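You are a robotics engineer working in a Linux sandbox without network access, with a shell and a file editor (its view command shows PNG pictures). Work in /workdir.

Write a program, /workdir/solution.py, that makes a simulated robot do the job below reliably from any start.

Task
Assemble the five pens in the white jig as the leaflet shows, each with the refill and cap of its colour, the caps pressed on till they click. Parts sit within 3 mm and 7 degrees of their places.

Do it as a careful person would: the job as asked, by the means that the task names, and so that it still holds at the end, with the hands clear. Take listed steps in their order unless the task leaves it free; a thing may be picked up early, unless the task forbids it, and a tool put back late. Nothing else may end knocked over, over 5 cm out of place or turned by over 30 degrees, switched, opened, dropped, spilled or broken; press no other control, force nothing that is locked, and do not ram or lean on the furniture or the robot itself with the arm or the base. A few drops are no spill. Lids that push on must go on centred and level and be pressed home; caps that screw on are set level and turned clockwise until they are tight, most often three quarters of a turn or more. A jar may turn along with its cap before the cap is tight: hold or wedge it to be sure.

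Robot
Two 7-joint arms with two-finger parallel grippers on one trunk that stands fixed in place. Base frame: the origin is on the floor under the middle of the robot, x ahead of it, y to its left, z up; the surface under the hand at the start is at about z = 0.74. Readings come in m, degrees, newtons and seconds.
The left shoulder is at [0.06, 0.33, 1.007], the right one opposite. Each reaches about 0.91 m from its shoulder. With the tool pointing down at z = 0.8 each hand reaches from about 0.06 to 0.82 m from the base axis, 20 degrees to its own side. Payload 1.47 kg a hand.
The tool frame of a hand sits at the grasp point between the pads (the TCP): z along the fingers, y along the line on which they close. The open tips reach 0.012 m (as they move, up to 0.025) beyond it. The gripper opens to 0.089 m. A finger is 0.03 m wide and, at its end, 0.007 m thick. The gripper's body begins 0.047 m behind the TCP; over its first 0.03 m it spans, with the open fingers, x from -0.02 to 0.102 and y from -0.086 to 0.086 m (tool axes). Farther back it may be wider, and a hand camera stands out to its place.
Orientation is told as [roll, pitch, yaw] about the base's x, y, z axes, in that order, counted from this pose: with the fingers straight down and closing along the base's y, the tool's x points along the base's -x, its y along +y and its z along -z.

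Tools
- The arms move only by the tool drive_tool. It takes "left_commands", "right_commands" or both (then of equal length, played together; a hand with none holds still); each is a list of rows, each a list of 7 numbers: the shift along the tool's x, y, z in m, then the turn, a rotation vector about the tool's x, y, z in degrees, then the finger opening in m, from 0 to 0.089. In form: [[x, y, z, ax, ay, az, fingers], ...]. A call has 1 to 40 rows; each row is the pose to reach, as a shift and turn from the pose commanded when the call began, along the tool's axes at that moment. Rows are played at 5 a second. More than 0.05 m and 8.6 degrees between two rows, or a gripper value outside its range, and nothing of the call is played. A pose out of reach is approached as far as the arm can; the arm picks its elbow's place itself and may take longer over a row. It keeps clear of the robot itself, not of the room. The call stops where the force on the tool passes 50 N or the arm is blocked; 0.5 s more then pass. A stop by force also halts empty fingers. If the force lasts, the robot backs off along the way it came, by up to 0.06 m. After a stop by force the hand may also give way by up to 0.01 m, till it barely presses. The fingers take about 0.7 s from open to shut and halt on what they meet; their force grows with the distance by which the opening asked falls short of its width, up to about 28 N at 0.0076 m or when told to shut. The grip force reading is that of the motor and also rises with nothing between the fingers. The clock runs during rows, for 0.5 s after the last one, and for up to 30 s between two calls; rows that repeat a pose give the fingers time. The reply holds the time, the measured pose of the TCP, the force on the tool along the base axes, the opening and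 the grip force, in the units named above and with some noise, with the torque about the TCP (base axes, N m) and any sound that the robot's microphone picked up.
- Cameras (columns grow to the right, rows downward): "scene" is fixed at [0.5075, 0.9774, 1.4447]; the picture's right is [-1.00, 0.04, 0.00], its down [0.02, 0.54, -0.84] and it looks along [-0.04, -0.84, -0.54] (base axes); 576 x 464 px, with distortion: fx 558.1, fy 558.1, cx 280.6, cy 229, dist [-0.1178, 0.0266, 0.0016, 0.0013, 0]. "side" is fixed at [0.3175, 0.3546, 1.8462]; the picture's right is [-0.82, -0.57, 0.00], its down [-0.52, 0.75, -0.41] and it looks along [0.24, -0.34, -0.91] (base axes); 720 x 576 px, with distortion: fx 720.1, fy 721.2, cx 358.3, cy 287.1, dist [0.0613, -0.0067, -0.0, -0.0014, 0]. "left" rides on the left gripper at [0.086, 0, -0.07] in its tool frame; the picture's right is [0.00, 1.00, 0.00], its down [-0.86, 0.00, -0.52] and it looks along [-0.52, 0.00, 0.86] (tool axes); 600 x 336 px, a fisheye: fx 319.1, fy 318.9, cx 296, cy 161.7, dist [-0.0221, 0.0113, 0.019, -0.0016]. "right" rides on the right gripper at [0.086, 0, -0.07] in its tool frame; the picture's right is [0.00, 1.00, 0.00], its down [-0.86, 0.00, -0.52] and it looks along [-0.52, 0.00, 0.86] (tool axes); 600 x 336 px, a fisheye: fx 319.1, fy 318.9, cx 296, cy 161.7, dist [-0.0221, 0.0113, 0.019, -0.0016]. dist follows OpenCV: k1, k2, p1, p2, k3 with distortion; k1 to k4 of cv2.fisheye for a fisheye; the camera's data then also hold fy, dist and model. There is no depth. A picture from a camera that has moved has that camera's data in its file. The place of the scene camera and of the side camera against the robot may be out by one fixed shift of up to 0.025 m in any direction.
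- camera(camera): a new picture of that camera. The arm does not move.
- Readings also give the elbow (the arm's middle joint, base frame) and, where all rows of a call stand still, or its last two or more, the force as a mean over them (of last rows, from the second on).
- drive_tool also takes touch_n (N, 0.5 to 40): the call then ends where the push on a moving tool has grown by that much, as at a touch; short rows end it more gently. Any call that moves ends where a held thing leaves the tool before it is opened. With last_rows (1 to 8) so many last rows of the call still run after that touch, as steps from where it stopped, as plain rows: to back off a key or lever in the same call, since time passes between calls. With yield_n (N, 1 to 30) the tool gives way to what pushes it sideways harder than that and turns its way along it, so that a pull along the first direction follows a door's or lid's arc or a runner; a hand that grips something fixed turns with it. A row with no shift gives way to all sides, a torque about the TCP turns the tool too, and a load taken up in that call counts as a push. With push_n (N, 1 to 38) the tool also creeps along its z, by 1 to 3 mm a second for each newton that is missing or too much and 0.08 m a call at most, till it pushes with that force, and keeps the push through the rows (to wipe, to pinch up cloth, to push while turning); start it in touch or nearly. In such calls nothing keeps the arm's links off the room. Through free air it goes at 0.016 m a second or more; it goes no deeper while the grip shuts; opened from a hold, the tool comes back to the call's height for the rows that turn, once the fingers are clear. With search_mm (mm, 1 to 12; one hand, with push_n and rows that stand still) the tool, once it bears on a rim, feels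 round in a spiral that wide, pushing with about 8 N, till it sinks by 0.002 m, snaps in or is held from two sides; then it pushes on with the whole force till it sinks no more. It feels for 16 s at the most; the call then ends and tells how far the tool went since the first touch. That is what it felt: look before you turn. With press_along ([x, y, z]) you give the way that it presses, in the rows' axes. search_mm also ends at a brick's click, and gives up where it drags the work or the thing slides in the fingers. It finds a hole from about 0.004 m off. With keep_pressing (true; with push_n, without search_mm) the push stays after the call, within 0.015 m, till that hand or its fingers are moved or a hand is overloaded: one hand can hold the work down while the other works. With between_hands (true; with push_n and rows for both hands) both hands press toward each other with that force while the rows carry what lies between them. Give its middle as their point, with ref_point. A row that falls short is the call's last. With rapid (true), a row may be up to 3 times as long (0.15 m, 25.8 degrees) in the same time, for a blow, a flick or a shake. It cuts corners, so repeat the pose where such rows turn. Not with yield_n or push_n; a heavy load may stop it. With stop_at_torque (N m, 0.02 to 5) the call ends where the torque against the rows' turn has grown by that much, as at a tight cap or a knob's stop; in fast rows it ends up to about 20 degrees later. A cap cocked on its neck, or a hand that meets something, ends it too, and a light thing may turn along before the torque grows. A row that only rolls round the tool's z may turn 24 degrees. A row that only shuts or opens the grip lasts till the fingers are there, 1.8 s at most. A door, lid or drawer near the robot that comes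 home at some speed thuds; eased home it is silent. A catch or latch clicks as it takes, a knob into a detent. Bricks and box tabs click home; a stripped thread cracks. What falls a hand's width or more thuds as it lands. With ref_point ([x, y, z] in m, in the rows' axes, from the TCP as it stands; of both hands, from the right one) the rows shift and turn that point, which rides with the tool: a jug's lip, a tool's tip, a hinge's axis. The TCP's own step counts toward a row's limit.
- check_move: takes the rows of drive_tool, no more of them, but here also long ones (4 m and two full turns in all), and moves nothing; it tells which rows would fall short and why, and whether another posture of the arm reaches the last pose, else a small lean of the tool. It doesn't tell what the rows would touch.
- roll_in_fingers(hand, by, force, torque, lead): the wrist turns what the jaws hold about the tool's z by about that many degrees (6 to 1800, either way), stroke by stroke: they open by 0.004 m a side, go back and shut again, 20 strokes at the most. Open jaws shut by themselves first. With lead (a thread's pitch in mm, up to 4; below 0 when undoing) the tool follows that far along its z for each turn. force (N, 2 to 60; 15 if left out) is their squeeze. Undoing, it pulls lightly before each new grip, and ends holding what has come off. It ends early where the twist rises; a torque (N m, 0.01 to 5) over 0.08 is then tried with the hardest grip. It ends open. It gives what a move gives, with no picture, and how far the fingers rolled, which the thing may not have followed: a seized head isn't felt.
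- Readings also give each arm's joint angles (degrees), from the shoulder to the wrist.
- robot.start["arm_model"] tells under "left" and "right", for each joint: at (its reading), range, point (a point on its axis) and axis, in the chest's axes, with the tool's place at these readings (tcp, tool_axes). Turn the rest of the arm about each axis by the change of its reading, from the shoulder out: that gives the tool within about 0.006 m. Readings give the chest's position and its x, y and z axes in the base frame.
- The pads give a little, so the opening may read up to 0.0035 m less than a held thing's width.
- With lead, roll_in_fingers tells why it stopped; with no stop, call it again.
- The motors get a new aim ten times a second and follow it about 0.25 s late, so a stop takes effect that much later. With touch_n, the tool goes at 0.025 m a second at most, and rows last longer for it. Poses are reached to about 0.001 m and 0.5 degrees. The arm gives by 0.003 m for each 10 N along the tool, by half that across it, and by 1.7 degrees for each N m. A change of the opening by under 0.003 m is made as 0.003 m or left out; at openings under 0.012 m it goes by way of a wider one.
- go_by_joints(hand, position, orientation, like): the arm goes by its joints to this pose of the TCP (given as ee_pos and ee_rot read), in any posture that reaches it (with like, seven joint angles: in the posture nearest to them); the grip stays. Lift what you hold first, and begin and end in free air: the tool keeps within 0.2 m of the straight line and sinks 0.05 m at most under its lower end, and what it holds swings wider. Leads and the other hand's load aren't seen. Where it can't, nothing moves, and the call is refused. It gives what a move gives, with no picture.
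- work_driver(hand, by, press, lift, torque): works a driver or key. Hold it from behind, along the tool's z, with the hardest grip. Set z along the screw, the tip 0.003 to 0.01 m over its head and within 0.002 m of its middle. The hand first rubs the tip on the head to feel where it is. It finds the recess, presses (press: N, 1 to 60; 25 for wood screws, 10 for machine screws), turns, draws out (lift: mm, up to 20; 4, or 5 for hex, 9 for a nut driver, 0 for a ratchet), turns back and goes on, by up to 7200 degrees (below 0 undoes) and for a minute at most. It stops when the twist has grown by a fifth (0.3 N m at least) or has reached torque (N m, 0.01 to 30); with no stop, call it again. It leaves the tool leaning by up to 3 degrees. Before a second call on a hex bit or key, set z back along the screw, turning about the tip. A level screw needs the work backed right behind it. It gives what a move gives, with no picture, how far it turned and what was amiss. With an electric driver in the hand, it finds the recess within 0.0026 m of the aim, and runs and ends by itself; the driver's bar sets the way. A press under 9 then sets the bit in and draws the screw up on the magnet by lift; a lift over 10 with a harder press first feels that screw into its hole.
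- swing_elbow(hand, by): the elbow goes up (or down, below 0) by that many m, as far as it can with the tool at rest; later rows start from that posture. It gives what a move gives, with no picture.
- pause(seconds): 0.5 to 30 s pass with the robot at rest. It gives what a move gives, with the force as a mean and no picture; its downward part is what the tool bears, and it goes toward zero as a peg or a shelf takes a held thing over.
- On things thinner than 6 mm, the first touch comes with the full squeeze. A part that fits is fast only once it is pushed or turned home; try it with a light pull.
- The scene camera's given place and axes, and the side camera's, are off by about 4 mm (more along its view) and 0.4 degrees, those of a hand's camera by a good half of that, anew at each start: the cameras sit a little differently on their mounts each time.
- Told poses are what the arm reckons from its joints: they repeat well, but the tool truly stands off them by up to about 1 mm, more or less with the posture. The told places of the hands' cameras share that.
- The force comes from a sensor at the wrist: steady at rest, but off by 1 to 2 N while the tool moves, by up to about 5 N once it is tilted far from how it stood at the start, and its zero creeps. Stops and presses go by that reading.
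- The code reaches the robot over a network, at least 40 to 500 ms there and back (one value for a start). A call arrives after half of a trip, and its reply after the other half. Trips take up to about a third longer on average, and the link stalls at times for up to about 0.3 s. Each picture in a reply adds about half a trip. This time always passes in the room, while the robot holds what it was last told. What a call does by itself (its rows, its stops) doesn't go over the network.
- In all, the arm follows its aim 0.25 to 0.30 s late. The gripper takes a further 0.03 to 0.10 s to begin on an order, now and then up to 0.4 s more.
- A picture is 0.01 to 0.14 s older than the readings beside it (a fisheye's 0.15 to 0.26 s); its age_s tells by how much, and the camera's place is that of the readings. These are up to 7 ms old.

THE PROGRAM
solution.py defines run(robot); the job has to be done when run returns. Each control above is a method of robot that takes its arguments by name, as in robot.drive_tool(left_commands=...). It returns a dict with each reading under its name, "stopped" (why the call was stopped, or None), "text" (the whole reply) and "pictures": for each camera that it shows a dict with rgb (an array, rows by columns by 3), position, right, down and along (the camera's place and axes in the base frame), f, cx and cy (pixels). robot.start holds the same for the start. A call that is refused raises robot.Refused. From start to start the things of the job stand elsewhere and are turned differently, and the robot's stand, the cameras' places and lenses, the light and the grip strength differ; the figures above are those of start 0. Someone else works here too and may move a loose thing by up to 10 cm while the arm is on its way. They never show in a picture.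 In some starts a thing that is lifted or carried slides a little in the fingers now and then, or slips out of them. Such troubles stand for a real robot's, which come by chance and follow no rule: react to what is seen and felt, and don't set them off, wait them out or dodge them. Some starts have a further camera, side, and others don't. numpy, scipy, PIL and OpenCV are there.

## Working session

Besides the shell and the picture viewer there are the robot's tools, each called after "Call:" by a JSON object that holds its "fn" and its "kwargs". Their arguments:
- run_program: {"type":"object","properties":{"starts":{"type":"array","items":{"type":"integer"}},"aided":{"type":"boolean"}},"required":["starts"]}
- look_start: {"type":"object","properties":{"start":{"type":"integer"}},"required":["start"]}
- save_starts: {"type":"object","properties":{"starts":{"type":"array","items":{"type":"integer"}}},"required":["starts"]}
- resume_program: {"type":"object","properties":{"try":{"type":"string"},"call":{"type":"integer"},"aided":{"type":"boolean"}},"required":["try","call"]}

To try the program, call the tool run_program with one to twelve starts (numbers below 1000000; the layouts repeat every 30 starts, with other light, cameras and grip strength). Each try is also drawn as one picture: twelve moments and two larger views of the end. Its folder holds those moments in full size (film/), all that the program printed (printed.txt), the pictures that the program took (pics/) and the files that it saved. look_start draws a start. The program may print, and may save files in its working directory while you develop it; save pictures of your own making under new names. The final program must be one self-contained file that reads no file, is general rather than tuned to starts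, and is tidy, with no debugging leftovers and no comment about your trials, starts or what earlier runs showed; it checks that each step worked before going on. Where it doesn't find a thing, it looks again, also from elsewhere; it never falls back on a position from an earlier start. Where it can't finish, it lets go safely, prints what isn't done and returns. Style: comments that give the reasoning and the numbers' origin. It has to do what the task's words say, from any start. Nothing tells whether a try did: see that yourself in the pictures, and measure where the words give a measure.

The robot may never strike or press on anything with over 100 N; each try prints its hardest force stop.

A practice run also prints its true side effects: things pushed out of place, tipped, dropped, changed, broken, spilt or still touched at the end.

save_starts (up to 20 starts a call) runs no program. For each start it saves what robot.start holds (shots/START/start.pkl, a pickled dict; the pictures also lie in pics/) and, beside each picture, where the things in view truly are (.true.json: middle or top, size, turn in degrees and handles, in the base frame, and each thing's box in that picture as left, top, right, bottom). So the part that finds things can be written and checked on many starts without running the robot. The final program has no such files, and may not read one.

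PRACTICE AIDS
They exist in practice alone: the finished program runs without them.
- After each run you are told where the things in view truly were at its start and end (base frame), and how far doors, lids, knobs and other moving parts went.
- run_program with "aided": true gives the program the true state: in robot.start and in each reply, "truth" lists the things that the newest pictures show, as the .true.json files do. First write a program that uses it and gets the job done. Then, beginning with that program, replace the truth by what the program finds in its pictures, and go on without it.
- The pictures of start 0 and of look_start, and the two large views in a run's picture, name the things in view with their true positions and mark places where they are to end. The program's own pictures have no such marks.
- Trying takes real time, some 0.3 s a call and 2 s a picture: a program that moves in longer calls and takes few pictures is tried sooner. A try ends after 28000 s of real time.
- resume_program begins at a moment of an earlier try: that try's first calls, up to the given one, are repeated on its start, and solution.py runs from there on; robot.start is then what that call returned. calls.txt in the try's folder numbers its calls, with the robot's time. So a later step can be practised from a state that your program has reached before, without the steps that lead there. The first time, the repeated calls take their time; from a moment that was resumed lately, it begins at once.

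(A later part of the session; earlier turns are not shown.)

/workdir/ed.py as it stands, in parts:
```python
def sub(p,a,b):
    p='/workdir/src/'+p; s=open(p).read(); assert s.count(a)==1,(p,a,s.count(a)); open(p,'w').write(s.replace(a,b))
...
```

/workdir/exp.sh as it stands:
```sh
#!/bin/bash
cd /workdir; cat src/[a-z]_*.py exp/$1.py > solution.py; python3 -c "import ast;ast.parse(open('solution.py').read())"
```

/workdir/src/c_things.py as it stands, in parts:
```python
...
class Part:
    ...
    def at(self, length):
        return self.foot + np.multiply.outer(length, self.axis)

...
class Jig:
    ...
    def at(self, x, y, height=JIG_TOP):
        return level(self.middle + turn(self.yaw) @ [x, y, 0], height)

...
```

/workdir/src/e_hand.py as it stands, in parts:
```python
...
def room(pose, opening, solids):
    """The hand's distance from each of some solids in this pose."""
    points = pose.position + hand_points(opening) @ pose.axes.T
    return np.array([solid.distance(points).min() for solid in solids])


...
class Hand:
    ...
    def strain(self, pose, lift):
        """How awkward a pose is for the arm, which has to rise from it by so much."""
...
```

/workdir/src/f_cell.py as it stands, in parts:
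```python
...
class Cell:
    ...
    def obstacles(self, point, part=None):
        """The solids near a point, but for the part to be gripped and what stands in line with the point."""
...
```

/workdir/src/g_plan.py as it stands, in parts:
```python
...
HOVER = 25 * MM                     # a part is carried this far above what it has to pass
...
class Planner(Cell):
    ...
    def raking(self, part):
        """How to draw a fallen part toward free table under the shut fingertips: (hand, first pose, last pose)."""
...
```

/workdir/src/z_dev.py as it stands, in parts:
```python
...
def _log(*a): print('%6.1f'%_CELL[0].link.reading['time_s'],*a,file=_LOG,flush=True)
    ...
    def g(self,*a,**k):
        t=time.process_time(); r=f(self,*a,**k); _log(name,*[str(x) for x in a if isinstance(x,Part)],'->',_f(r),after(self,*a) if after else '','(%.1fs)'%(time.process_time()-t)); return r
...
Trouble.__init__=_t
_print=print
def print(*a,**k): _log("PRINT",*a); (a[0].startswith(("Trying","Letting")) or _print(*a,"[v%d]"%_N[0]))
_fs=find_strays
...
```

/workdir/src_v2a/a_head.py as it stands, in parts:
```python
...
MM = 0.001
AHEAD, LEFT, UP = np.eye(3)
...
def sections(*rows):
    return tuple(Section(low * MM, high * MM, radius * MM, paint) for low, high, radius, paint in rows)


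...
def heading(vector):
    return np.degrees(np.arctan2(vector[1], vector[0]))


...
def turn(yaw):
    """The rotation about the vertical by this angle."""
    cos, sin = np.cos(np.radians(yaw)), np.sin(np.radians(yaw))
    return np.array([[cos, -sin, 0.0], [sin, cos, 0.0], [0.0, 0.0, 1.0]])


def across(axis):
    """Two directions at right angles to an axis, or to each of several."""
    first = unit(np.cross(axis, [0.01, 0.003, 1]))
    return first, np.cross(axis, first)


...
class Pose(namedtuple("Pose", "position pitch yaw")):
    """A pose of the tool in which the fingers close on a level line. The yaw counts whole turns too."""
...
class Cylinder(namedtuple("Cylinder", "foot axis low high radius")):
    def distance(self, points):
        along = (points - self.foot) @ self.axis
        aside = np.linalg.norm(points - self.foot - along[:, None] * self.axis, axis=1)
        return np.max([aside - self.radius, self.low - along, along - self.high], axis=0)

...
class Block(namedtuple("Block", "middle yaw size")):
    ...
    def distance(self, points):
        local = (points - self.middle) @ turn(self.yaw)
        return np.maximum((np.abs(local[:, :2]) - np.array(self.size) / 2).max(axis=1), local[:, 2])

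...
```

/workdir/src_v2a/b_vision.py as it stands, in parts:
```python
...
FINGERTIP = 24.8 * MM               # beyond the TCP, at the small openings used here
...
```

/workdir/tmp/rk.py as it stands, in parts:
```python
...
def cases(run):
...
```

Call:
{"fn": "run_program", "kwargs": {"starts": [7,9,11,13,2,24], "aided": true}}

```text
start 7: the program crashed; ended at 6 s after 1 calls; force stops 0; side effects: none; picture: runs/021_start7/film.png
truly, at the start (base frame, m): pen barrel middle [0.602, 0.085, 0.789], turned -81.0 degrees; pen refill middle [0.531, 0.02, 0.795], turned -81.0 degrees; centre ring middle [0.548, -0.273, 0.768], turned -103.0 degrees; pen barrel middle [0.483, 0.066, 0.789], turned -81.0 degrees; pen refill middle [0.65, 0.039, 0.795], turned -81.0 degrees; centre ring middle [0.587, -0.282, 0.768], turned -103.0 degrees; pen barrel middle [0.641, 0.092, 0.789], turned -81.0 degrees; pen refill middle [0.571, 0.027, 0.795], turned -81.0 degrees; centre ring middle [0.626, -0.291, 0.768], turned -103.0 degrees; pen barrel middle [0.523, 0.073, 0.789], turned -81.0 degrees; pen refill middle [0.492, 0.014, 0.795], turned -81.0 degrees; centre ring middle [0.665, -0.3, 0.768], turned -103.0 degrees; pen barrel middle [0.562, 0.079, 0.789], turned -81.0 degrees; pen refill middle [0.611, 0.033, 0.795], turned -81.0 degrees; centre ring middle [0.704, -0.309, 0.768], turned -103.0 degrees; pen cap middle [0.616, -0.342, 0.784], turned -103.0 degrees
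truly, at the end (base frame, m): pen barrel middle [0.602, 0.085, 0.789], turned -81.0 degrees; pen refill middle [0.531, 0.02, 0.795], turned -81.0 degrees; centre ring middle [0.548, -0.273, 0.768], turned -103.0 degrees; pen barrel middle [0.483, 0.066, 0.789], turned -81.0 degrees; pen refill middle [0.65, 0.039, 0.795], turned -81.0 degrees; centre ring middle [0.587, -0.282, 0.768], turned -103.0 degrees; pen barrel middle [0.641, 0.092, 0.789], turned -81.0 degrees; pen refill middle [0.571, 0.027, 0.795], turned -81.0 degrees; centre ring middle [0.626, -0.291, 0.768], turned -103.0 degrees; pen barrel middle [0.523, 0.073, 0.789], turned -81.0 degrees; pen refill middle [0.492, 0.014, 0.795], turned -81.0 degrees; centre ring middle [0.665, -0.3, 0.768], turned -103.0 degrees; pen barrel middle [0.562, 0.079, 0.789], turned -81.0 degrees; pen refill middle [0.611, 0.033, 0.795], turned -81.0 degrees; centre ring middle [0.704, -0.309, 0.768], turned -103.0 degrees; pen cap middle [0.616, -0.342, 0.784], turned -103.0 degrees
olution.py", line 1784, in _log
    def _log(*a): print('%6.1f'%_CELL[0].link.reading['time_s'],*a,file=_LOG,flush=True)
                  ~~~~~^^^^^^^^^^^^^^^^^^^^^^^^^^^^^^^^^^^^^^^^^^^^^^^^^^^^^^^^^^^^^^^^^
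  File "solution.py", line 1838, in print
    def print(*a,**k): _log("PRINT",*a); (a[0].startswith(("Trying","Letting")) or _print(*a,"[v%d]"%_N[0]))
                       ~~~~^^^^^^^^^^^^
  File "solution.py", line 1784, in _log
    def _log(*a): print('%6.1f'%_CELL[0].link.reading['time_s'],*a,file=_LOG,flush=True)
                  ~~~~~^^^^^^^^^^^^^^^^^^^^^^^^^^^^^^^^^^^^^^^^^^^^^^^^^^^^^^^^^^^^^^^^^
  File "solution.py", line 1838, in print
    def print(*a,**k): _log("PRINT",*a); (a[0].startswith(("Trying","Letting")) or _print(*a,"[v%d]"%_N[0]))
                       ~~~~^^^^^^^^^^^^
  File "solution.py", line 1784, in _log
    def _log(*a): print('%6.1f'%_CELL[0].link.reading['time_s'],*a,file=_LOG,flush=True)
                  ~~~~~^^^^^^^^^^^^^^^^^^^^^^^^^^^^^^^^^^^^^^^^^^^^^^^^^^^^^^^^^^^^^^^^^
  File "solution.py", line 1838, in print
    def print(*a,**k): _log("PRINT",*a); (a[0].startswith(("Trying","Letting")) or _print(*a,"[v%d]"%_N[0]))
                       ~~~~^^^^^^^^^^^^
  File "solution.py", line 1784, in _log
    def _log(*a): print('%6.1f'%_CELL[0].link.reading['time_s'],*a,file=_LOG,flush=True)
                  ~~~~~^^^^^^^^^^^^^^^^^^^^^^^^^^^^^^^^^^^^^^^^^^^^^^^^^^^^^^^^^^^^^^^^^
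  File "solution.py", line 1838, in print
    def print(*a,**k): _log("PRINT",*a); (a[0].startswith(("Trying","Letting")) or _print(*a,"[v%d]"%_N[0]))
                       ~~~~^^^^^^^^^^^^
  File "solution.py", line 1784, in _log
    def _log(*a): print('%6.1f'%_CELL[0].link.reading['time_s'],*a,file=_LOG,flush=True)
                  ~~~~~^^^^^^^^^^^^^^^^^^^^^^^^^^^^^^^^^^^^^^^^^^^^^^^^^^^^^^^^^^^^^^^^^
  File "solution.py", line 1838, in print
    def print(*a,**k): _log("PRINT",*a); (a[0].startswith(("Trying","Letting")) or _print(*a,"[v%d]"%_N[0]))
                       ~~~~^^^^^^^^^^^^
  File "solution.py", line 1784, in _log
    def _log(*a): print('%6.1f'%_CELL[0].link.reading['time_s'],*a,file=_LOG,flush=True)
                  ~~~~~^^^^^^^^^^^^^^^^^^^^^^^^^^^^^^^^^^^^^^^^^^^^^^^^^^^^^^^^^^^^^^^^^
  File "solution.py", line 1838, in print
    def print(*a,**k): _log("PRINT",*a); (a[0].startswith(("Trying","Letting")) or _print(*a,"[v%d]"%_N[0]))
                       ~~~~^^^^^^^^^^^^
RecursionError: maximum recursion depth exceeded

start 9: the program crashed; ended at 7 s after 1 calls; force stops 0; side effects: none; picture: runs/021_start9/film.png
truly, at the start (base frame, m): pen barrel middle [0.574, 0.276, 0.789], turned -90.0 degrees; pen refill middle [0.495, 0.223, 0.795], turned -90.0 degrees; centre ring middle [0.506, -0.209, 0.768], turned -93.0 degrees; pen barrel middle [0.454, 0.276, 0.789], turned -90.0 degrees; pen refill middle [0.615, 0.223, 0.795], turned -90.0 degrees; centre ring middle [0.546, -0.211, 0.768], turned -93.0 degrees; pen barrel middle [0.614, 0.276, 0.789], turned -90.0 degrees; pen refill middle [0.535, 0.223, 0.795], turned -90.0 degrees; centre ring middle [0.586, -0.213, 0.768], turned -93.0 degrees; pen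 barrel middle [0.494, 0.276, 0.789], turned -90.0 degrees; pen refill middle [0.455, 0.222, 0.795], turned -90.0 degrees; centre ring middle [0.626, -0.215, 0.768], turned -93.0 degrees; pen barrel middle [0.534, 0.276, 0.789], turned -90.0 degrees; pen refill middle [0.576, 0.223, 0.795], turned -90.0 degrees; centre ring middle [0.666, -0.217, 0.768], turned -93.0 degrees; pen cap middle [0.584, -0.265, 0.784], turned -93.0 degrees
truly, at the end (base frame, m): pen barrel middle [0.574, 0.276, 0.789], turned -90.0 degrees; pen refill middle [0.495, 0.223, 0.795], turned -90.0 degrees; centre ring middle [0.506, -0.209, 0.768], turned -93.0 degrees; pen barrel middle [0.454, 0.276, 0.789], turned -90.0 degrees; pen refill middle [0.615, 0.223, 0.795], turned -90.0 degrees; centre ring middle [0.546, -0.211, 0.768], turned -93.0 degrees; pen barrel middle [0.614, 0.276, 0.789], turned -90.0 degrees; pen refill middle [0.535, 0.223, 0.795], turned -90.0 degrees; centre ring middle [0.586, -0.213, 0.768], turned -93.0 degrees; pen barrel middle [0.494, 0.276, 0.789], turned -90.0 degrees; pen refill middle [0.455, 0.222, 0.795], turned -90.0 degrees; centre ring middle [0.626, -0.215, 0.768], turned -93.0 degrees; pen barrel middle [0.534, 0.276, 0.789], turned -90.0 degrees; pen refill middle [0.576, 0.223, 0.795], turned -90.0 degrees; centre ring middle [0.666, -0.217, 0.768], turned -93.0 degrees; pen cap middle [0.584, -0.265, 0.784], turned -93.0 degrees
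olution.py", line 1784, in _log
    def _log(*a): print('%6.1f'%_CELL[0].link.reading['time_s'],*a,file=_LOG,flush=True)
                  ~~~~~^^^^^^^^^^^^^^^^^^^^^^^^^^^^^^^^^^^^^^^^^^^^^^^^^^^^^^^^^^^^^^^^^
  File "solution.py", line 1838, in print
    def print(*a,**k): _log("PRINT",*a); (a[0].startswith(("Trying","Letting")) or _print(*a,"[v%d]"%_N[0]))
                       ~~~~^^^^^^^^^^^^
  File "solution.py", line 1784, in _log
    def _log(*a): print('%6.1f'%_CELL[0].link.reading['time_s'],*a,file=_LOG,flush=True)
                  ~~~~~^^^^^^^^^^^^^^^^^^^^^^^^^^^^^^^^^^^^^^^^^^^^^^^^^^^^^^^^^^^^^^^^^
  File "solution.py", line 1838, in print
    def print(*a,**k): _log("PRINT",*a); (a[0].startswith(("Trying","Letting")) or _print(*a,"[v%d]"%_N[0]))
                       ~~~~^^^^^^^^^^^^
  File "solution.py", line 1784, in _log
    def _log(*a): print('%6.1f'%_CELL[0].link.reading['time_s'],*a,file=_LOG,flush=True)
                  ~~~~~^^^^^^^^^^^^^^^^^^^^^^^^^^^^^^^^^^^^^^^^^^^^^^^^^^^^^^^^^^^^^^^^^
  File "solution.py", line 1838, in print
    def print(*a,**k): _log("PRINT",*a); (a[0].startswith(("Trying","Letting")) or _print(*a,"[v%d]"%_N[0]))
                       ~~~~^^^^^^^^^^^^
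  File "solution.py", line 1784, in _log
    def _log(*a): print('%6.1f'%_CELL[0].link.reading['time_s'],*a,file=_LOG,flush=True)
                  ~~~~~^^^^^^^^^^^^^^^^^^^^^^^^^^^^^^^^^^^^^^^^^^^^^^^^^^^^^^^^^^^^^^^^^
  File "solution.py", line 1838, in print
    def print(*a,**k): _log("PRINT",*a); (a[0].startswith(("Trying","Letting")) or _print(*a,"[v%d]"%_N[0]))
                       ~~~~^^^^^^^^^^^^
  File "solution.py", line 1784, in _log
    def _log(*a): print('%6.1f'%_CELL[0].link.reading['time_s'],*a,file=_LOG,flush=True)
                  ~~~~~^^^^^^^^^^^^^^^^^^^^^^^^^^^^^^^^^^^^^^^^^^^^^^^^^^^^^^^^^^^^^^^^^
  File "solution.py", line 1838, in print
    def print(*a,**k): _log("PRINT",*a); (a[0].startswith(("Trying","Letting")) or _print(*a,"[v%d]"%_N[0]))
                       ~~~~^^^^^^^^^^^^
  File "solution.py", line 1784, in _log
    def _log(*a): print('%6.1f'%_CELL[0].link.reading['time_s'],*a,file=_LOG,flush=True)
                  ~~~~~^^^^^^^^^^^^^^^^^^^^^^^^^^^^^^^^^^^^^^^^^^^^^^^^^^^^^^^^^^^^^^^^^
  File "solution.py", line 1838, in print
    def print(*a,**k): _log("PRINT",*a); (a[0].startswith(("Trying","Letting")) or _print(*a,"[v%d]"%_N[0]))
                       ~~~~^^^^^^^^^^^^
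RecursionError: maximum recursion depth exceeded

start 11: the program crashed; ended at 7 s after 1 calls; force stops 0; side effects: none; picture: runs/021_start11/film.png
truly, at the start (base frame, m): pen barrel middle [0.617, 0.345, 0.789], turned -94.0 degrees; pen refill middle [0.534, 0.297, 0.795], turned -94.0 degrees; centre ring middle [0.419, -0.099, 0.768], turned -100.0 degrees; pen barrel middle [0.497, 0.353, 0.789], turned -94.0 degrees; pen refill middle [0.654, 0.289, 0.795], turned -94.0 degrees; centre ring middle [0.458, -0.107, 0.768], turned -100.0 degrees; pen barrel middle [0.657, 0.342, 0.789], turned -94.0 degrees; pen refill middle [0.574, 0.295, 0.795], turned -94.0 degrees; centre ring middle [0.498, -0.114, 0.768], turned -100.0 degrees; pen barrel middle [0.537, 0.35, 0.789], turned -94.0 degrees; pen refill middle [0.494, 0.3, 0.795], turned -94.0 degrees; centre ring middle [0.537, -0.121, 0.768], turned -100.0 degrees; pen barrel middle [0.577, 0.348, 0.789], turned -94.0 degrees; pen refill middle [0.615, 0.292, 0.795], turned -94.0 degrees; centre ring middle [0.576, -0.128, 0.768], turned -100.0 degrees; pen cap middle [0.49, -0.165, 0.784], turned -100.0 degrees
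truly, at the end (base frame, m): pen barrel middle [0.617, 0.345, 0.789], turned -94.0 degrees; pen refill middle [0.534, 0.297, 0.795], turned -94.0 degrees; centre ring middle [0.419, -0.099, 0.768], turned -100.0 degrees; pen barrel middle [0.497, 0.353, 0.789], turned -94.0 degrees; pen refill middle [0.654, 0.289, 0.795], turned -94.0 degrees; centre ring middle [0.458, -0.107, 0.768], turned -100.0 degrees; pen barrel middle [0.657, 0.342, 0.789], turned -94.0 degrees; pen refill middle [0.574, 0.295, 0.795], turned -94.0 degrees; centre ring middle [0.498, -0.114, 0.768], turned -100.0 degrees; pen barrel middle [0.537, 0.35, 0.789], turned -94.0 degrees; pen refill middle [0.494, 0.3, 0.795], turned -94.0 degrees; centre ring middle [0.537, -0.121, 0.768], turned -100.0 degrees; pen barrel middle [0.577, 0.348, 0.789], turned -94.0 degrees; pen refill middle [0.615, 0.292, 0.795], turned -94.0 degrees; centre ring middle [0.576, -0.128, 0.768], turned -100.0 degrees; pen cap middle [0.49, -0.165, 0.784], turned -100.0 degrees
olution.py", line 1784, in _log
    def _log(*a): print('%6.1f'%_CELL[0].link.reading['time_s'],*a,file=_LOG,flush=True)
                  ~~~~~^^^^^^^^^^^^^^^^^^^^^^^^^^^^^^^^^^^^^^^^^^^^^^^^^^^^^^^^^^^^^^^^^
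  File "solution.py", line 1838, in print
    def print(*a,**k): _log("PRINT",*a); (a[0].startswith(("Trying","Letting")) or _print(*a,"[v%d]"%_N[0]))
                       ~~~~^^^^^^^^^^^^
  File "solution.py", line 1784, in _log
    def _log(*a): print('%6.1f'%_CELL[0].link.reading['time_s'],*a,file=_LOG,flush=True)
                  ~~~~~^^^^^^^^^^^^^^^^^^^^^^^^^^^^^^^^^^^^^^^^^^^^^^^^^^^^^^^^^^^^^^^^^
  File "solution.py", line 1838, in print
    def print(*a,**k): _log("PRINT",*a); (a[0].startswith(("Trying","Letting")) or _print(*a,"[v%d]"%_N[0]))
                       ~~~~^^^^^^^^^^^^
  File "solution.py", line 1784, in _log
    def _log(*a): print('%6.1f'%_CELL[0].link.reading['time_s'],*a,file=_LOG,flush=True)
                  ~~~~~^^^^^^^^^^^^^^^^^^^^^^^^^^^^^^^^^^^^^^^^^^^^^^^^^^^^^^^^^^^^^^^^^
  File "solution.py", line 1838, in print
    def print(*a,**k): _log("PRINT",*a); (a[0].startswith(("Trying","Letting")) or _print(*a,"[v%d]"%_N[0]))
                       ~~~~^^^^^^^^^^^^
  File "solution.py", line 1784, in _log
    def _log(*a): print('%6.1f'%_CELL[0].link.reading['time_s'],*a,file=_LOG,flush=True)
                  ~~~~~^^^^^^^^^^^^^^^^^^^^^^^^^^^^^^^^^^^^^^^^^^^^^^^^^^^^^^^^^^^^^^^^^
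  File "solution.py", line 1838, in print
    def print(*a,**k): _log("PRINT",*a); (a[0].startswith(("Trying","Letting")) or _print(*a,"[v%d]"%_N[0]))
                       ~~~~^^^^^^^^^^^^
  File "solution.py", line 1784, in _log
    def _log(*a): print('%6.1f'%_CELL[0].link.reading['time_s'],*a,file=_LOG,flush=True)
                  ~~~~~^^^^^^^^^^^^^^^^^^^^^^^^^^^^^^^^^^^^^^^^^^^^^^^^^^^^^^^^^^^^^^^^^
  File "solution.py", line 1838, in print
    def print(*a,**k): _log("PRINT",*a); (a[0].startswith(("Trying","Letting")) or _print(*a,"[v%d]"%_N[0]))
                       ~~~~^^^^^^^^^^^^
  File "solution.py", line 1784, in _log
    def _log(*a): print('%6.1f'%_CELL[0].link.reading['time_s'],*a,file=_LOG,flush=True)
                  ~~~~~^^^^^^^^^^^^^^^^^^^^^^^^^^^^^^^^^^^^^^^^^^^^^^^^^^^^^^^^^^^^^^^^^
  File "solution.py", line 1838, in print
    def print(*a,**k): _log("PRINT",*a); (a[0].startswith(("Trying","Letting")) or _print(*a,"[v%d]"%_N[0]))
                       ~~~~^^^^^^^^^^^^
RecursionError: maximum recursion depth exceeded

start 13: the program crashed; ended at 1 s after 1 calls; force stops 0; side effects: none; picture: runs/021_start13/film.png
truly, at the start (base frame, m): pen barrel middle [0.758, 0.251, 0.789], turned -91.0 degrees; pen refill middle [0.677, 0.2, 0.795], turned -91.0 degrees; centre ring middle [0.567, -0.182, 0.768], turned -71.0 degrees; pen barrel middle [0.638, 0.254, 0.789], turned -91.0 degrees; pen refill middle [0.797, 0.197, 0.795], turned -91.0 degrees; centre ring middle [0.605, -0.169, 0.768], turned -71.0 degrees; pen barrel middle [0.798, 0.25, 0.789], turned -91.0 degrees; pen refill middle [0.717, 0.199, 0.795], turned -91.0 degrees; centre ring middle [0.643, -0.156, 0.768], turned -71.0 degrees; pen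 barrel middle [0.678, 0.253, 0.789], turned -91.0 degrees; pen refill middle [0.637, 0.201, 0.795], turned -91.0 degrees; centre ring middle [0.681, -0.142, 0.768], turned -71.0 degrees; pen barrel middle [0.718, 0.252, 0.789], turned -91.0 degrees; pen refill middle [0.758, 0.198, 0.795], turned -91.0 degrees; centre ring middle [0.719, -0.129, 0.768], turned -71.0 degrees; pen cap middle [0.661, -0.204, 0.784], turned -71.0 degrees
truly, at the end (base frame, m): pen barrel middle [0.758, 0.251, 0.789], turned -91.0 degrees; pen refill middle [0.677, 0.2, 0.795], turned -91.0 degrees; centre ring middle [0.567, -0.182, 0.768], turned -71.0 degrees; pen barrel middle [0.638, 0.254, 0.789], turned -91.0 degrees; pen refill middle [0.797, 0.197, 0.795], turned -91.0 degrees; centre ring middle [0.605, -0.169, 0.768], turned -71.0 degrees; pen barrel middle [0.798, 0.25, 0.789], turned -91.0 degrees; pen refill middle [0.717, 0.199, 0.795], turned -91.0 degrees; centre ring middle [0.643, -0.156, 0.768], turned -71.0 degrees; pen barrel middle [0.678, 0.253, 0.789], turned -91.0 degrees; pen refill middle [0.637, 0.201, 0.795], turned -91.0 degrees; centre ring middle [0.681, -0.142, 0.768], turned -71.0 degrees; pen barrel middle [0.718, 0.252, 0.789], turned -91.0 degrees; pen refill middle [0.758, 0.198, 0.795], turned -91.0 degrees; centre ring middle [0.719, -0.129, 0.768], turned -71.0 degrees; pen cap middle [0.661, -0.204, 0.784], turned -71.0 degrees
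olution.py", line 1784, in _log
    def _log(*a): print('%6.1f'%_CELL[0].link.reading['time_s'],*a,file=_LOG,flush=True)
                  ~~~~~^^^^^^^^^^^^^^^^^^^^^^^^^^^^^^^^^^^^^^^^^^^^^^^^^^^^^^^^^^^^^^^^^
  File "solution.py", line 1838, in print
    def print(*a,**k): _log("PRINT",*a); (a[0].startswith(("Trying","Letting")) or _print(*a,"[v%d]"%_N[0]))
                       ~~~~^^^^^^^^^^^^
  File "solution.py", line 1784, in _log
    def _log(*a): print('%6.1f'%_CELL[0].link.reading['time_s'],*a,file=_LOG,flush=True)
                  ~~~~~^^^^^^^^^^^^^^^^^^^^^^^^^^^^^^^^^^^^^^^^^^^^^^^^^^^^^^^^^^^^^^^^^
  File "solution.py", line 1838, in print
    def print(*a,**k): _log("PRINT",*a); (a[0].startswith(("Trying","Letting")) or _print(*a,"[v%d]"%_N[0]))
                       ~~~~^^^^^^^^^^^^
  File "solution.py", line 1784, in _log
    def _log(*a): print('%6.1f'%_CELL[0].link.reading['time_s'],*a,file=_LOG,flush=True)
                  ~~~~~^^^^^^^^^^^^^^^^^^^^^^^^^^^^^^^^^^^^^^^^^^^^^^^^^^^^^^^^^^^^^^^^^
  File "solution.py", line 1838, in print
    def print(*a,**k): _log("PRINT",*a); (a[0].startswith(("Trying","Letting")) or _print(*a,"[v%d]"%_N[0]))
                       ~~~~^^^^^^^^^^^^
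  File "solution.py", line 1784, in _log
    def _log(*a): print('%6.1f'%_CELL[0].link.reading['time_s'],*a,file=_LOG,flush=True)
                  ~~~~~^^^^^^^^^^^^^^^^^^^^^^^^^^^^^^^^^^^^^^^^^^^^^^^^^^^^^^^^^^^^^^^^^
  File "solution.py", line 1838, in print
    def print(*a,**k): _log("PRINT",*a); (a[0].startswith(("Trying","Letting")) or _print(*a,"[v%d]"%_N[0]))
                       ~~~~^^^^^^^^^^^^
  File "solution.py", line 1784, in _log
    def _log(*a): print('%6.1f'%_CELL[0].link.reading['time_s'],*a,file=_LOG,flush=True)
                  ~~~~~^^^^^^^^^^^^^^^^^^^^^^^^^^^^^^^^^^^^^^^^^^^^^^^^^^^^^^^^^^^^^^^^^
  File "solution.py", line 1838, in print
    def print(*a,**k): _log("PRINT",*a); (a[0].startswith(("Trying","Letting")) or _print(*a,"[v%d]"%_N[0]))
                       ~~~~^^^^^^^^^^^^
  File "solution.py", line 1784, in _log
    def _log(*a): print('%6.1f'%_CELL[0].link.reading['time_s'],*a,file=_LOG,flush=True)
                  ~~~~~^^^^^^^^^^^^^^^^^^^^^^^^^^^^^^^^^^^^^^^^^^^^^^^^^^^^^^^^^^^^^^^^^
  File "solution.py", line 1838, in print
    def print(*a,**k): _log("PRINT",*a); (a[0].startswith(("Trying","Letting")) or _print(*a,"[v%d]"%_N[0]))
                       ~~~~^^^^^^^^^^^^
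RecursionError: maximum recursion depth exceeded

start 2: the program crashed; ended at 7 s after 1 calls; force stops 0; side effects: none; picture: runs/021_start2/film.png
truly, at the start (base frame, m): pen barrel middle [0.674, 0.245, 0.789], turned -106.0 degrees; pen refill middle [0.583, 0.216, 0.795], turned -106.0 degrees; centre ring middle [0.45, -0.045, 0.768], turned -126.0 degrees; pen barrel middle [0.559, 0.278, 0.789], turned -106.0 degrees; pen refill middle [0.699, 0.183, 0.795], turned -106.0 degrees; centre ring middle [0.483, -0.068, 0.768], turned -126.0 degrees; pen barrel middle [0.713, 0.234, 0.789], turned -106.0 degrees; pen refill middle [0.622, 0.205, 0.795], turned -106.0 degrees; centre ring middle [0.515, -0.092, 0.768], turned -126.0 degrees; pen barrel middle [0.597, 0.267, 0.789], turned -106.0 degrees; pen refill middle [0.544, 0.227, 0.795], turned -106.0 degrees; centre ring middle [0.547, -0.115, 0.768], turned -126.0 degrees; pen barrel middle [0.636, 0.256, 0.789], turned -106.0 degrees; pen refill middle [0.661, 0.194, 0.795], turned -106.0 degrees; centre ring middle [0.58, -0.139, 0.768], turned -126.0 degrees; pen cap middle [0.486, -0.135, 0.784], turned -126.0 degrees
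truly, at the end (base frame, m): pen barrel middle [0.674, 0.245, 0.789], turned -106.0 degrees; pen refill middle [0.583, 0.216, 0.795], turned -106.0 degrees; centre ring middle [0.45, -0.045, 0.768], turned -126.0 degrees; pen barrel middle [0.559, 0.278, 0.789], turned -106.0 degrees; pen refill middle [0.699, 0.183, 0.795], turned -106.0 degrees; centre ring middle [0.483, -0.068, 0.768], turned -126.0 degrees; pen barrel middle [0.713, 0.234, 0.789], turned -106.0 degrees; pen refill middle [0.622, 0.205, 0.795], turned -106.0 degrees; centre ring middle [0.515, -0.092, 0.768], turned -126.0 degrees; pen barrel middle [0.597, 0.267, 0.789], turned -106.0 degrees; pen refill middle [0.544, 0.227, 0.795], turned -106.0 degrees; centre ring middle [0.547, -0.115, 0.768], turned -126.0 degrees; pen barrel middle [0.636, 0.256, 0.789], turned -106.0 degrees; pen refill middle [0.661, 0.194, 0.795], turned -106.0 degrees; centre ring middle [0.58, -0.139, 0.768], turned -126.0 degrees; pen cap middle [0.486, -0.135, 0.784], turned -126.0 degrees
olution.py", line 1784, in _log
    def _log(*a): print('%6.1f'%_CELL[0].link.reading['time_s'],*a,file=_LOG,flush=True)
                  ~~~~~^^^^^^^^^^^^^^^^^^^^^^^^^^^^^^^^^^^^^^^^^^^^^^^^^^^^^^^^^^^^^^^^^
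  File "solution.py", line 1838, in print
    def print(*a,**k): _log("PRINT",*a); (a[0].startswith(("Trying","Letting")) or _print(*a,"[v%d]"%_N[0]))
                       ~~~~^^^^^^^^^^^^
  File "solution.py", line 1784, in _log
    def _log(*a): print('%6.1f'%_CELL[0].link.reading['time_s'],*a,file=_LOG,flush=True)
                  ~~~~~^^^^^^^^^^^^^^^^^^^^^^^^^^^^^^^^^^^^^^^^^^^^^^^^^^^^^^^^^^^^^^^^^
  File "solution.py", line 1838, in print
    def print(*a,**k): _log("PRINT",*a); (a[0].startswith(("Trying","Letting")) or _print(*a,"[v%d]"%_N[0]))
                       ~~~~^^^^^^^^^^^^
  File "solution.py", line 1784, in _log
    def _log(*a): print('%6.1f'%_CELL[0].link.reading['time_s'],*a,file=_LOG,flush=True)
                  ~~~~~^^^^^^^^^^^^^^^^^^^^^^^^^^^^^^^^^^^^^^^^^^^^^^^^^^^^^^^^^^^^^^^^^
  File "solution.py", line 1838, in print
    def print(*a,**k): _log("PRINT",*a); (a[0].startswith(("Trying","Letting")) or _print(*a,"[v%d]"%_N[0]))
                       ~~~~^^^^^^^^^^^^
  File "solution.py", line 1784, in _log
    def _log(*a): print('%6.1f'%_CELL[0].link.reading['time_s'],*a,file=_LOG,flush=True)
                  ~~~~~^^^^^^^^^^^^^^^^^^^^^^^^^^^^^^^^^^^^^^^^^^^^^^^^^^^^^^^^^^^^^^^^^
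  File "solution.py", line 1838, in print
    def print(*a,**k): _log("PRINT",*a); (a[0].startswith(("Trying","Letting")) or _print(*a,"[v%d]"%_N[0]))
                       ~~~~^^^^^^^^^^^^
  File "solution.py", line 1784, in _log
    def _log(*a): print('%6.1f'%_CELL[0].link.reading['time_s'],*a,file=_LOG,flush=True)
                  ~~~~~^^^^^^^^^^^^^^^^^^^^^^^^^^^^^^^^^^^^^^^^^^^^^^^^^^^^^^^^^^^^^^^^^
  File "solution.py", line 1838, in print
    def print(*a,**k): _log("PRINT",*a); (a[0].startswith(("Trying","Letting")) or _print(*a,"[v%d]"%_N[0]))
                       ~~~~^^^^^^^^^^^^
  File "solution.py", line 1784, in _log
    def _log(*a): print('%6.1f'%_CELL[0].link.reading['time_s'],*a,file=_LOG,flush=True)
                  ~~~~~^^^^^^^^^^^^^^^^^^^^^^^^^^^^^^^^^^^^^^^^^^^^^^^^^^^^^^^^^^^^^^^^^
  File "solution.py", line 1838, in print
    def print(*a,**k): _log("PRINT",*a); (a[0].startswith(("Trying","Letting")) or _print(*a,"[v%d]"%_N[0]))
                       ~~~~^^^^^^^^^^^^
RecursionError: maximum recursion depth exceeded

start 24: the program crashed; ended at 7 s after 1 calls; force stops 0; side effects: none; picture: runs/021_start24/film.png
truly, at the start (base frame, m): pen barrel middle [0.617, 0.267, 0.789], turned -107.0 degrees; pen refill middle [0.526, 0.24, 0.795], turned -107.0 degrees; centre ring middle [0.46, -0.142, 0.768], turned -78.0 degrees; pen barrel middle [0.503, 0.303, 0.789], turned -107.0 degrees; pen refill middle [0.64, 0.205, 0.795], turned -107.0 degrees; centre ring middle [0.499, -0.134, 0.768], turned -78.0 degrees; pen barrel middle [0.656, 0.256, 0.789], turned -107.0 degrees; pen refill middle [0.564, 0.228, 0.795], turned -107.0 degrees; centre ring middle [0.538, -0.126, 0.768], turned -78.0 degrees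; pen barrel middle [0.541, 0.291, 0.789], turned -107.0 degrees; pen refill middle [0.487, 0.252, 0.795], turned -107.0 degrees; centre ring middle [0.578, -0.118, 0.768], turned -78.0 degrees; pen barrel middle [0.579, 0.279, 0.789], turned -107.0 degrees; pen refill middle [0.603, 0.216, 0.795], turned -107.0 degrees; centre ring middle [0.617, -0.109, 0.768], turned -78.0 degrees; pen cap middle [0.551, -0.176, 0.784], turned -78.0 degrees
truly, at the end (base frame, m): pen barrel middle [0.617, 0.267, 0.789], turned -107.0 degrees; pen refill middle [0.526, 0.24, 0.795], turned -107.0 degrees; centre ring middle [0.46, -0.142, 0.768], turned -78.0 degrees; pen barrel middle [0.503, 0.303, 0.789], turned -107.0 degrees; pen refill middle [0.64, 0.205, 0.795], turned -107.0 degrees; centre ring middle [0.499, -0.134, 0.768], turned -78.0 degrees; pen barrel middle [0.656, 0.256, 0.789], turned -107.0 degrees; pen refill middle [0.564, 0.228, 0.795], turned -107.0 degrees; centre ring middle [0.538, -0.126, 0.768], turned -78.0 degrees; pen barrel middle [0.541, 0.291, 0.789], turned -107.0 degrees; pen refill middle [0.487, 0.252, 0.795], turned -107.0 degrees; centre ring middle [0.578, -0.118, 0.768], turned -78.0 degrees; pen barrel middle [0.579, 0.279, 0.789], turned -107.0 degrees; pen refill middle [0.603, 0.216, 0.795], turned -107.0 degrees; centre ring middle [0.617, -0.109, 0.768], turned -78.0 degrees; pen cap middle [0.551, -0.176, 0.784], turned -78.0 degrees
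olution.py", line 1784, in _log
    def _log(*a): print('%6.1f'%_CELL[0].link.reading['time_s'],*a,file=_LOG,flush=True)
                  ~~~~~^^^^^^^^^^^^^^^^^^^^^^^^^^^^^^^^^^^^^^^^^^^^^^^^^^^^^^^^^^^^^^^^^
  File "solution.py", line 1838, in print
    def print(*a,**k): _log("PRINT",*a); (a[0].startswith(("Trying","Letting")) or _print(*a,"[v%d]"%_N[0]))
                       ~~~~^^^^^^^^^^^^
  File "solution.py", line 1784, in _log
    def _log(*a): print('%6.1f'%_CELL[0].link.reading['time_s'],*a,file=_LOG,flush=True)
                  ~~~~~^^^^^^^^^^^^^^^^^^^^^^^^^^^^^^^^^^^^^^^^^^^^^^^^^^^^^^^^^^^^^^^^^
  File "solution.py", line 1838, in print
    def print(*a,**k): _log("PRINT",*a); (a[0].startswith(("Trying","Letting")) or _print(*a,"[v%d]"%_N[0]))
                       ~~~~^^^^^^^^^^^^
  File "solution.py", line 1784, in _log
    def _log(*a): print('%6.1f'%_CELL[0].link.reading['time_s'],*a,file=_LOG,flush=True)
                  ~~~~~^^^^^^^^^^^^^^^^^^^^^^^^^^^^^^^^^^^^^^^^^^^^^^^^^^^^^^^^^^^^^^^^^
  File "solution.py", line 1838, in print
    def print(*a,**k): _log("PRINT",*a); (a[0].startswith(("Trying","Letting")) or _print(*a,"[v%d]"%_N[0]))
                       ~~~~^^^^^^^^^^^^
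  File "solution.py", line 1784, in _log
    def _log(*a): print('%6.1f'%_CELL[0].link.reading['time_s'],*a,file=_LOG,flush=True)
                  ~~~~~^^^^^^^^^^^^^^^^^^^^^^^^^^^^^^^^^^^^^^^^^^^^^^^^^^^^^^^^^^^^^^^^^
  File "solution.py", line 1838, in print
    def print(*a,**k): _log("PRINT",*a); (a[0].startswith(("Trying","Letting")) or _print(*a,"[v%d]"%_N[0]))
                       ~~~~^^^^^^^^^^^^
  File "solution.py", line 1784, in _log
    def _log(*a): print('%6.1f'%_CELL[0].link.reading['time_s'],*a,file=_LOG,flush=True)
                  ~~~~~^^^^^^^^^^^^^^^^^^^^^^^^^^^^^^^^^^^^^^^^^^^^^^^^^^^^^^^^^^^^^^^^^
  File "solution.py", line 1838, in print
    def print(*a,**k): _log("PRINT",*a); (a[0].startswith(("Trying","Letting")) or _print(*a,"[v%d]"%_N[0]))
                       ~~~~^^^^^^^^^^^^
  File "solution.py", line 1784, in _log
    def _log(*a): print('%6.1f'%_CELL[0].link.reading['time_s'],*a,file=_LOG,flush=True)
                  ~~~~~^^^^^^^^^^^^^^^^^^^^^^^^^^^^^^^^^^^^^^^^^^^^^^^^^^^^^^^^^^^^^^^^^
  File "solution.py", line 1838, in print
    def print(*a,**k): _log("PRINT",*a); (a[0].startswith(("Trying","Letting")) or _print(*a,"[v%d]"%_N[0]))
                       ~~~~^^^^^^^^^^^^
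RecursionError: maximum recursion depth exceeded
```

```bash
cd /workdir && python3 - <<'E'
from ed import *
sub('src/z_dev.py',"def _log(*a): print('%6.1f'","_print=print\ndef _log(*a): _print('%6.1f'")
sub('src/z_dev.py',"_print=print\ndef print(","def print(")
open('src/z_dev.py','a').write('''
_run=run
def run(robot):
    try: _run(robot)
    except Exception:
        t=traceback.format_exc(); _log(t); _print('CRASH',t[-500:])
''')
E
./exp.sh e3; cat ed.py dv.py lg.py ov.py raw.py tmp/dr.py
cat > tmp/rk2.py <<'E'
import sys; sys.path.insert(0,'/workdir'); sys.path.insert(0,'/workdir/tmp')
from rk import *
for st,n,c,p in cases(20):
    if (st,n) not in (('13',122),('13',178)): continue
    print(st,n,p.middle,p.axis,c.jig.middle,c.jig.yaw)
    sol=c.obstacles(p.middle,p); side=across(p.axis)[0]
    line=p.at(np.linspace(0,p.kind.length,12))
    print(np.round(np.min([s.distance(line) for s in sol],axis=0)*1000,1))
    for hand in c.hands:
      for station in np.linspace(*p.kind.sections[0][:2],7)[1:-1][::2]:
        for aside in np.array([0,11,-11,14.5,-14.5])*MM:
            crest=p.at(station)+(p.bulge+FINGERTIP)*UP
            for yaw in heading(side)+np.arange(-360,1,180):
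                pose=Pose(crest+aside*side,0,yaw); g=room(pose.at(pose.position+3*MM*UP),0,sol); s=hand.strain(pose,HOVER)
                if g.min()>-3*MM and s<1e9: print(hand.name,round(station*1000),aside*1000,round(yaw),'strain %.0f'%s,'gap %.1f'%(g.min()*1000),type(sol[g.argmin()]).__name__)
E
python3 tmp/rk2.py
```

```text
def sub(p,a,b):
    p='/workdir/src/'+p; s=open(p).read(); assert s.count(a)==1,(p,a,s.count(a)); open(p,'w').write(s.replace(a,b))
def cut(p,a,b,new):
    p='/workdir/src/'+p; s=open(p).read(); i=s.index(a); j=s.index(b,i) if b else len(s); open(p,'w').write(s[:i]+new+s[j:])
# dev helpers: load the sources, make views from pickles, draw overlays
import glob,pickle,sys,os,types,time
_src=''.join(open(f).read() for f in sorted(glob.glob('/workdir/src/[a-y]_*.py')))
exec(compile(_src,'core','exec'))
np.set_printoptions(suppress=True,linewidth=200)
def overlay(v,outlines,things=(),sc=3,box=None,mask=True):
    im=(255*(v.rgb[...,::-1]/255.)**0.75).astype(np.uint8); im=cv2.resize(im,None,fx=sc,fy=sc,interpolation=cv2.INTER_CUBIC)
    if mask:
        for c in cv2.findContours(1-v.free,cv2.RETR_LIST,cv2.CHAIN_APPROX_SIMPLE)[0]: cv2.polylines(im,[(c*sc+sc//2).astype(np.int32)],True,(255,255,0),1)
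    if outlines:
        e=Edges(outlines,things)
        if len(e.pixels):
            o,w=e.measure(2.0)
            for p,a,b in zip(e.pixels,o,w):
                cv2.circle(im,tuple(np.round(((p+0.5)*sc-0.5)*8).astype(int)),8,(0,255,0) if abs(a)<1.2 and b>0.3 else (255,0,255),-1,cv2.LINE_AA,3)
    if box: im=im[max(box[1],0)*sc:box[3]*sc,max(box[0],0)*sc:box[2]*sc]
    return im.copy()
def sheet(ims,out='/workdir/tmp/a.png',W=1900):
    w=max(i.shape[1] for i in ims); h=max(i.shape[0] for i in ims)
    nc=max(1,min(len(ims),W//w)); nr=-(-len(ims)//nc); S=np.zeros((nr*h,nc*w,3),np.uint8)
    for k,i in enumerate(ims): S[k//nc*h:k//nc*h+i.shape[0],k%nc*w:k%nc*w+i.shape[1]]=i
    cv2.imwrite(out,S)
KN={k.name:k for k in KINDS}
def rv(run,n,start='*'):
    d=pickle.load(open(glob.glob('/workdir/runs/%03d_start%s/v%03d.pkl'%(run,start,n))[0],'rb'))
    v=View(d['picture'],types.SimpleNamespace(position=d['position'],axes=d['axes'],opening=d['opening'],mount=d['mount'],gain=d['gain'],offset=d.get('offset',np.zeros(3))))
    v.rgb=d['picture']['rgb']; v.truth=d['truth']; v.d=d; return v
def world(v):
    """an Assembly with the knowledge that the program had when it took the view"""
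    c=Assembly(types.SimpleNamespace(start={})); d=v.d; c.jig=d['jig'] and Jig(*d['jig'])
    c.leaflet=d.get('leaflet') or 0.15
    for r,(found,pose) in zip(c.racks.values(),d['racks']):
        if found: r.put(*pose)
    for p,x in zip(c.parts,d['parts']):
        p.state,p.pen,p.foot,p.axis,tint,p.misses=x; p.tint=DARK if tint is not None and np.allclose(tint,DARK) else tint
    for h in c.hands: h.parked=h.name!=d['hand']
    return c
# lg.py run:start t0 t1 [width]  : compact log excerpt
import sys,re,glob
run,st=sys.argv[1].split(':'); t0,t1=map(float,sys.argv[2:4]); W=int(sys.argv[4]) if len(sys.argv)>4 else 170
for l in open(glob.glob('/workdir/runs/%03d_start%s/log.txt'%(int(run),st))[0]):
    m=re.match(r' *([\d.]+) ',l)
    if m and t0<=float(m[1])<=t1 and len(l.split())>1:
        l=re.sub(r'J \[.*?\]','',l) if len(sys.argv)<6 else l
        print(re.sub(r' +',' ',l.strip()).replace(' of pen','').replace(' the ',' ').replace('{} ','')[:W])
# ov.py run:start scale box kind pen n... : overlay of a part as known at that time (+ rack with R)
from dv import *
run,st=sys.argv[1].split(':'); sc=int(sys.argv[2]); box=tuple(map(int,sys.argv[3].split(','))) if ',' in sys.argv[3] else (0,0,600,336)
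ims=[]
for a in sys.argv[4:]:
    f=a.split(':'); s=f[0] if len(f)==4 else st; n,kn,pen=f[-3:]
    v=rv(int(run),int(n),s); c=world(v)
    p=[p for p in c.parts if p.kind.name==kn and p.pen==int(pen)-1][0]
    im=overlay(v,p.outlines(v),c.things(),sc,box); cv2.putText(im,a,(5,20),0,0.7,(0,255,255),2); ims.append(im)
sheet(ims)
# raw.py run:start scale box n n n
from dv import *
run,st=sys.argv[1].split(':'); sc=float(sys.argv[2]); box=tuple(map(int,sys.argv[3].split(','))) if ',' in sys.argv[3] else (0,0,600,336)
ims=[]
for a in sys.argv[4:]:
    s,n=a.split(':') if ':' in a else (st,a)
    v=rv(int(run),int(n),s); im=(255*(v.rgb[box[1]:box[3],box[0]:box[2],::-1]/255.)**0.75).astype(np.uint8)
    im=cv2.resize(im,None,fx=sc,fy=sc,interpolation=cv2.INTER_CUBIC); cv2.putText(im,a,(5,20),0,0.7,(0,255,255),2); ims.append(im)
sheet(ims)
import glob,re,sys,numpy as np,pickle
for d in sorted(glob.glob('runs/%03d_start*'%int(sys.argv[1]))):
    L=open(d+'/log.txt').read().split('\n'); j=pickle.load(open(d+'/v020.pkl','rb'))['jig']; out=[]
    for i,l in enumerate(L):
        if 'slipped out' in l and 'TROUBLE' in l:
            forced=any('FORCED' in x for x in L[i-3:i]); name=l.split()[3]
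            for x in L[i:]:
                if ' seek ' in x:
                    m=re.search(r'\[(\w+) mid \[(.*?)\] ax \[(.*?)\]',x); p=np.array(m[2].split(),float); a=np.array(m[3].split(),float)
                    out.append('%s%s %s(%d,%d,%d)%s'%('' if forced else '*',name,m[1][:2],*((p-[j[0],j[1],0.74])*1000),'^' if abs(a[2])>.9 else '/' if abs(a[2])>.15 else '')); break
    print(d[9:],' | '.join(out))
1852
13 122 [0.6645 0.0465 0.7427] [-0.  1.  0.] [0.63711523 0.03128914 0.79      ] -0.05231399542656972
[3.4 3.4 3.4 3.4 3.4 3.4 3.4 3.4 3.4 3.3 3.3 3.3]
left 25 11.0 -360 strain 6 gap -0.6 Block
left 25 11.0 -180 strain 3 gap -0.6 Block
left 25 11.0 0 strain 11 gap -0.6 Block
left 25 14.5 -360 strain 6 gap 2.9 Block
left 25 14.5 -180 strain 3 gap 2.9 Block
left 25 14.5 0 strain 11 gap 2.9 Block
left 54 11.0 -360 strain 6 gap -0.6 Block
left 54 11.0 -180 strain 3 gap -0.6 Block
left 54 11.0 0 strain 11 gap -0.6 Block
left 54 14.5 -360 strain 6 gap 2.9 Block
left 54 14.5 -180 strain 3 gap 2.9 Block
left 54 14.5 0 strain 11 gap 2.9 Block
left 82 11.0 -360 strain 6 gap -0.7 Block
left 82 11.0 -180 strain 3 gap -0.7 Block
left 82 11.0 0 strain 10 gap -0.7 Block
left 82 14.5 -360 strain 6 gap 2.8 Block
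left 82 14.5 -180 strain 3 gap 2.8 Block
left 82 14.5 0 strain 10 gap 2.8 Block
right 25 11.0 -360 strain 31 gap -0.6 Block
right 25 11.0 -180 strain 16 gap -0.6 Block
right 25 11.0 0 strain 12 gap -0.6 Block
right 25 14.5 -360 strain 46 gap 2.9 Block
right 25 14.5 -180 strain 31 gap 2.9 Block
right 25 14.5 0 strain 27 gap 2.9 Block
13 178 [0.747  0.1775 0.7427] [ 1. -0.  0.] [0.63711523 0.03128914 0.79      ] -0.05231399542656972
[ 0.4  0.2  0.  -0.2 -0.4 -0.6 -0.8 -1.  -1.2 -1.4 -1.6 -1.9]
left 25 14.5 -270 strain 5 gap -1.8 Cylinder
left 25 14.5 -90 strain 1 gap -0.8 Block
left 54 14.5 -270 strain 28 gap -1.8 Cylinder
left 54 14.5 -90 strain 24 gap -1.5 BlockTraceback (most recent call last):
  File "<stdin>", line 2, in <module>
  File "/workdir/ed.py", line 2, in sub
    p='/workdir/src/'+p; s=open(p).read(); assert s.count(a)==1,(p,a,s.count(a)); open(p,'w').write(s.replace(a,b))
                           ~~~~^^^
FileNotFoundError: [Errno 2] No such file or directory: '/workdir/src/src/z_dev.py'
```

```bash
cd /workdir && python3 - <<'E'
from ed import *
sub('z_dev.py',"def _log(*a): print('%6.1f'","_print=print\ndef _log(*a): _print('%6.1f'")
sub('z_dev.py',"_print=print\ndef print(","def print(")
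open('src/z_dev.py','a').write('''
_run=run
def run(robot):
    try: _run(robot)
    except Exception:
        t=traceback.format_exc(); _log(t); _print('CRASH',t[-500:])
''')
E
./exp.sh e3; grep -n "_print" src/z_dev.py | cut -c1-120
cat > tmp/rk2.py <<'E'
import sys; sys.path.insert(0,'/workdir'); sys.path.insert(0,'/workdir/tmp')
from rk import *
for st,n,c,p in cases(20):
    if (st,n) not in (('13',122),): continue
    sol=c.obstacles(p.middle,p); side=across(p.axis)[0]; print(side,p.axis)
    line=p.at(np.linspace(0,p.kind.length,12))
    for d in (-120,-80,-40,40,80):
        sh=d*MM*turn(heading(side)+90)[:,0]
        G=np.array([s.distance(line+sh) for s in sol]); print(d,np.round(G.min(axis=0)*1000,1),sh@side)
    print(c.raking(p))
E
python3 tmp/rk2.py
```

```text
5:np.set_printoptions(suppress=True,linewidth=250)
18:_print=print
19:def _log(*a): _print('%6.1f'%_CELL[0].link.reading['time_s'],*a,file=_LOG,flush=True)
72:def print(*a,**k): _log("PRINT",*a); (a[0].startswith(("Trying","Letting")) or _print(*a,"[v%d]"%_N[0]))
99:        t=traceback.format_exc(); _log(t); _print('CRASH',t[-500:])
1852
[ 0.99995    0.        -0.0099995] [-0.  1.  0.]
-120 [-1.1  7.3 15.7 21.5 13.1  4.2  3.5  3.5  3.5  3.5  3.4  3.4] -7.347513428396632e-18
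-80 [8.8 3.5 3.5 3.5 3.5 3.4 3.4 3.4 3.4 3.4 3.4 3.4] -4.898342285597755e-18
-40 [3.5 3.4 3.4 3.4 3.4 3.4 3.4 3.4 3.4 3.4 3.4 3.4] -2.4491711427988776e-18
40 [3.4 3.4 3.4 3.4 3.3 3.3 3.3 3.3 3.3 3.3 3.3 3.3] 2.4491711427988776e-18
80 [ 3.3  3.3  3.3  3.3  3.3  3.3  3.3  3.6 12.5 21.3 12.5  3.6] 4.898342285597755e-18
None
```

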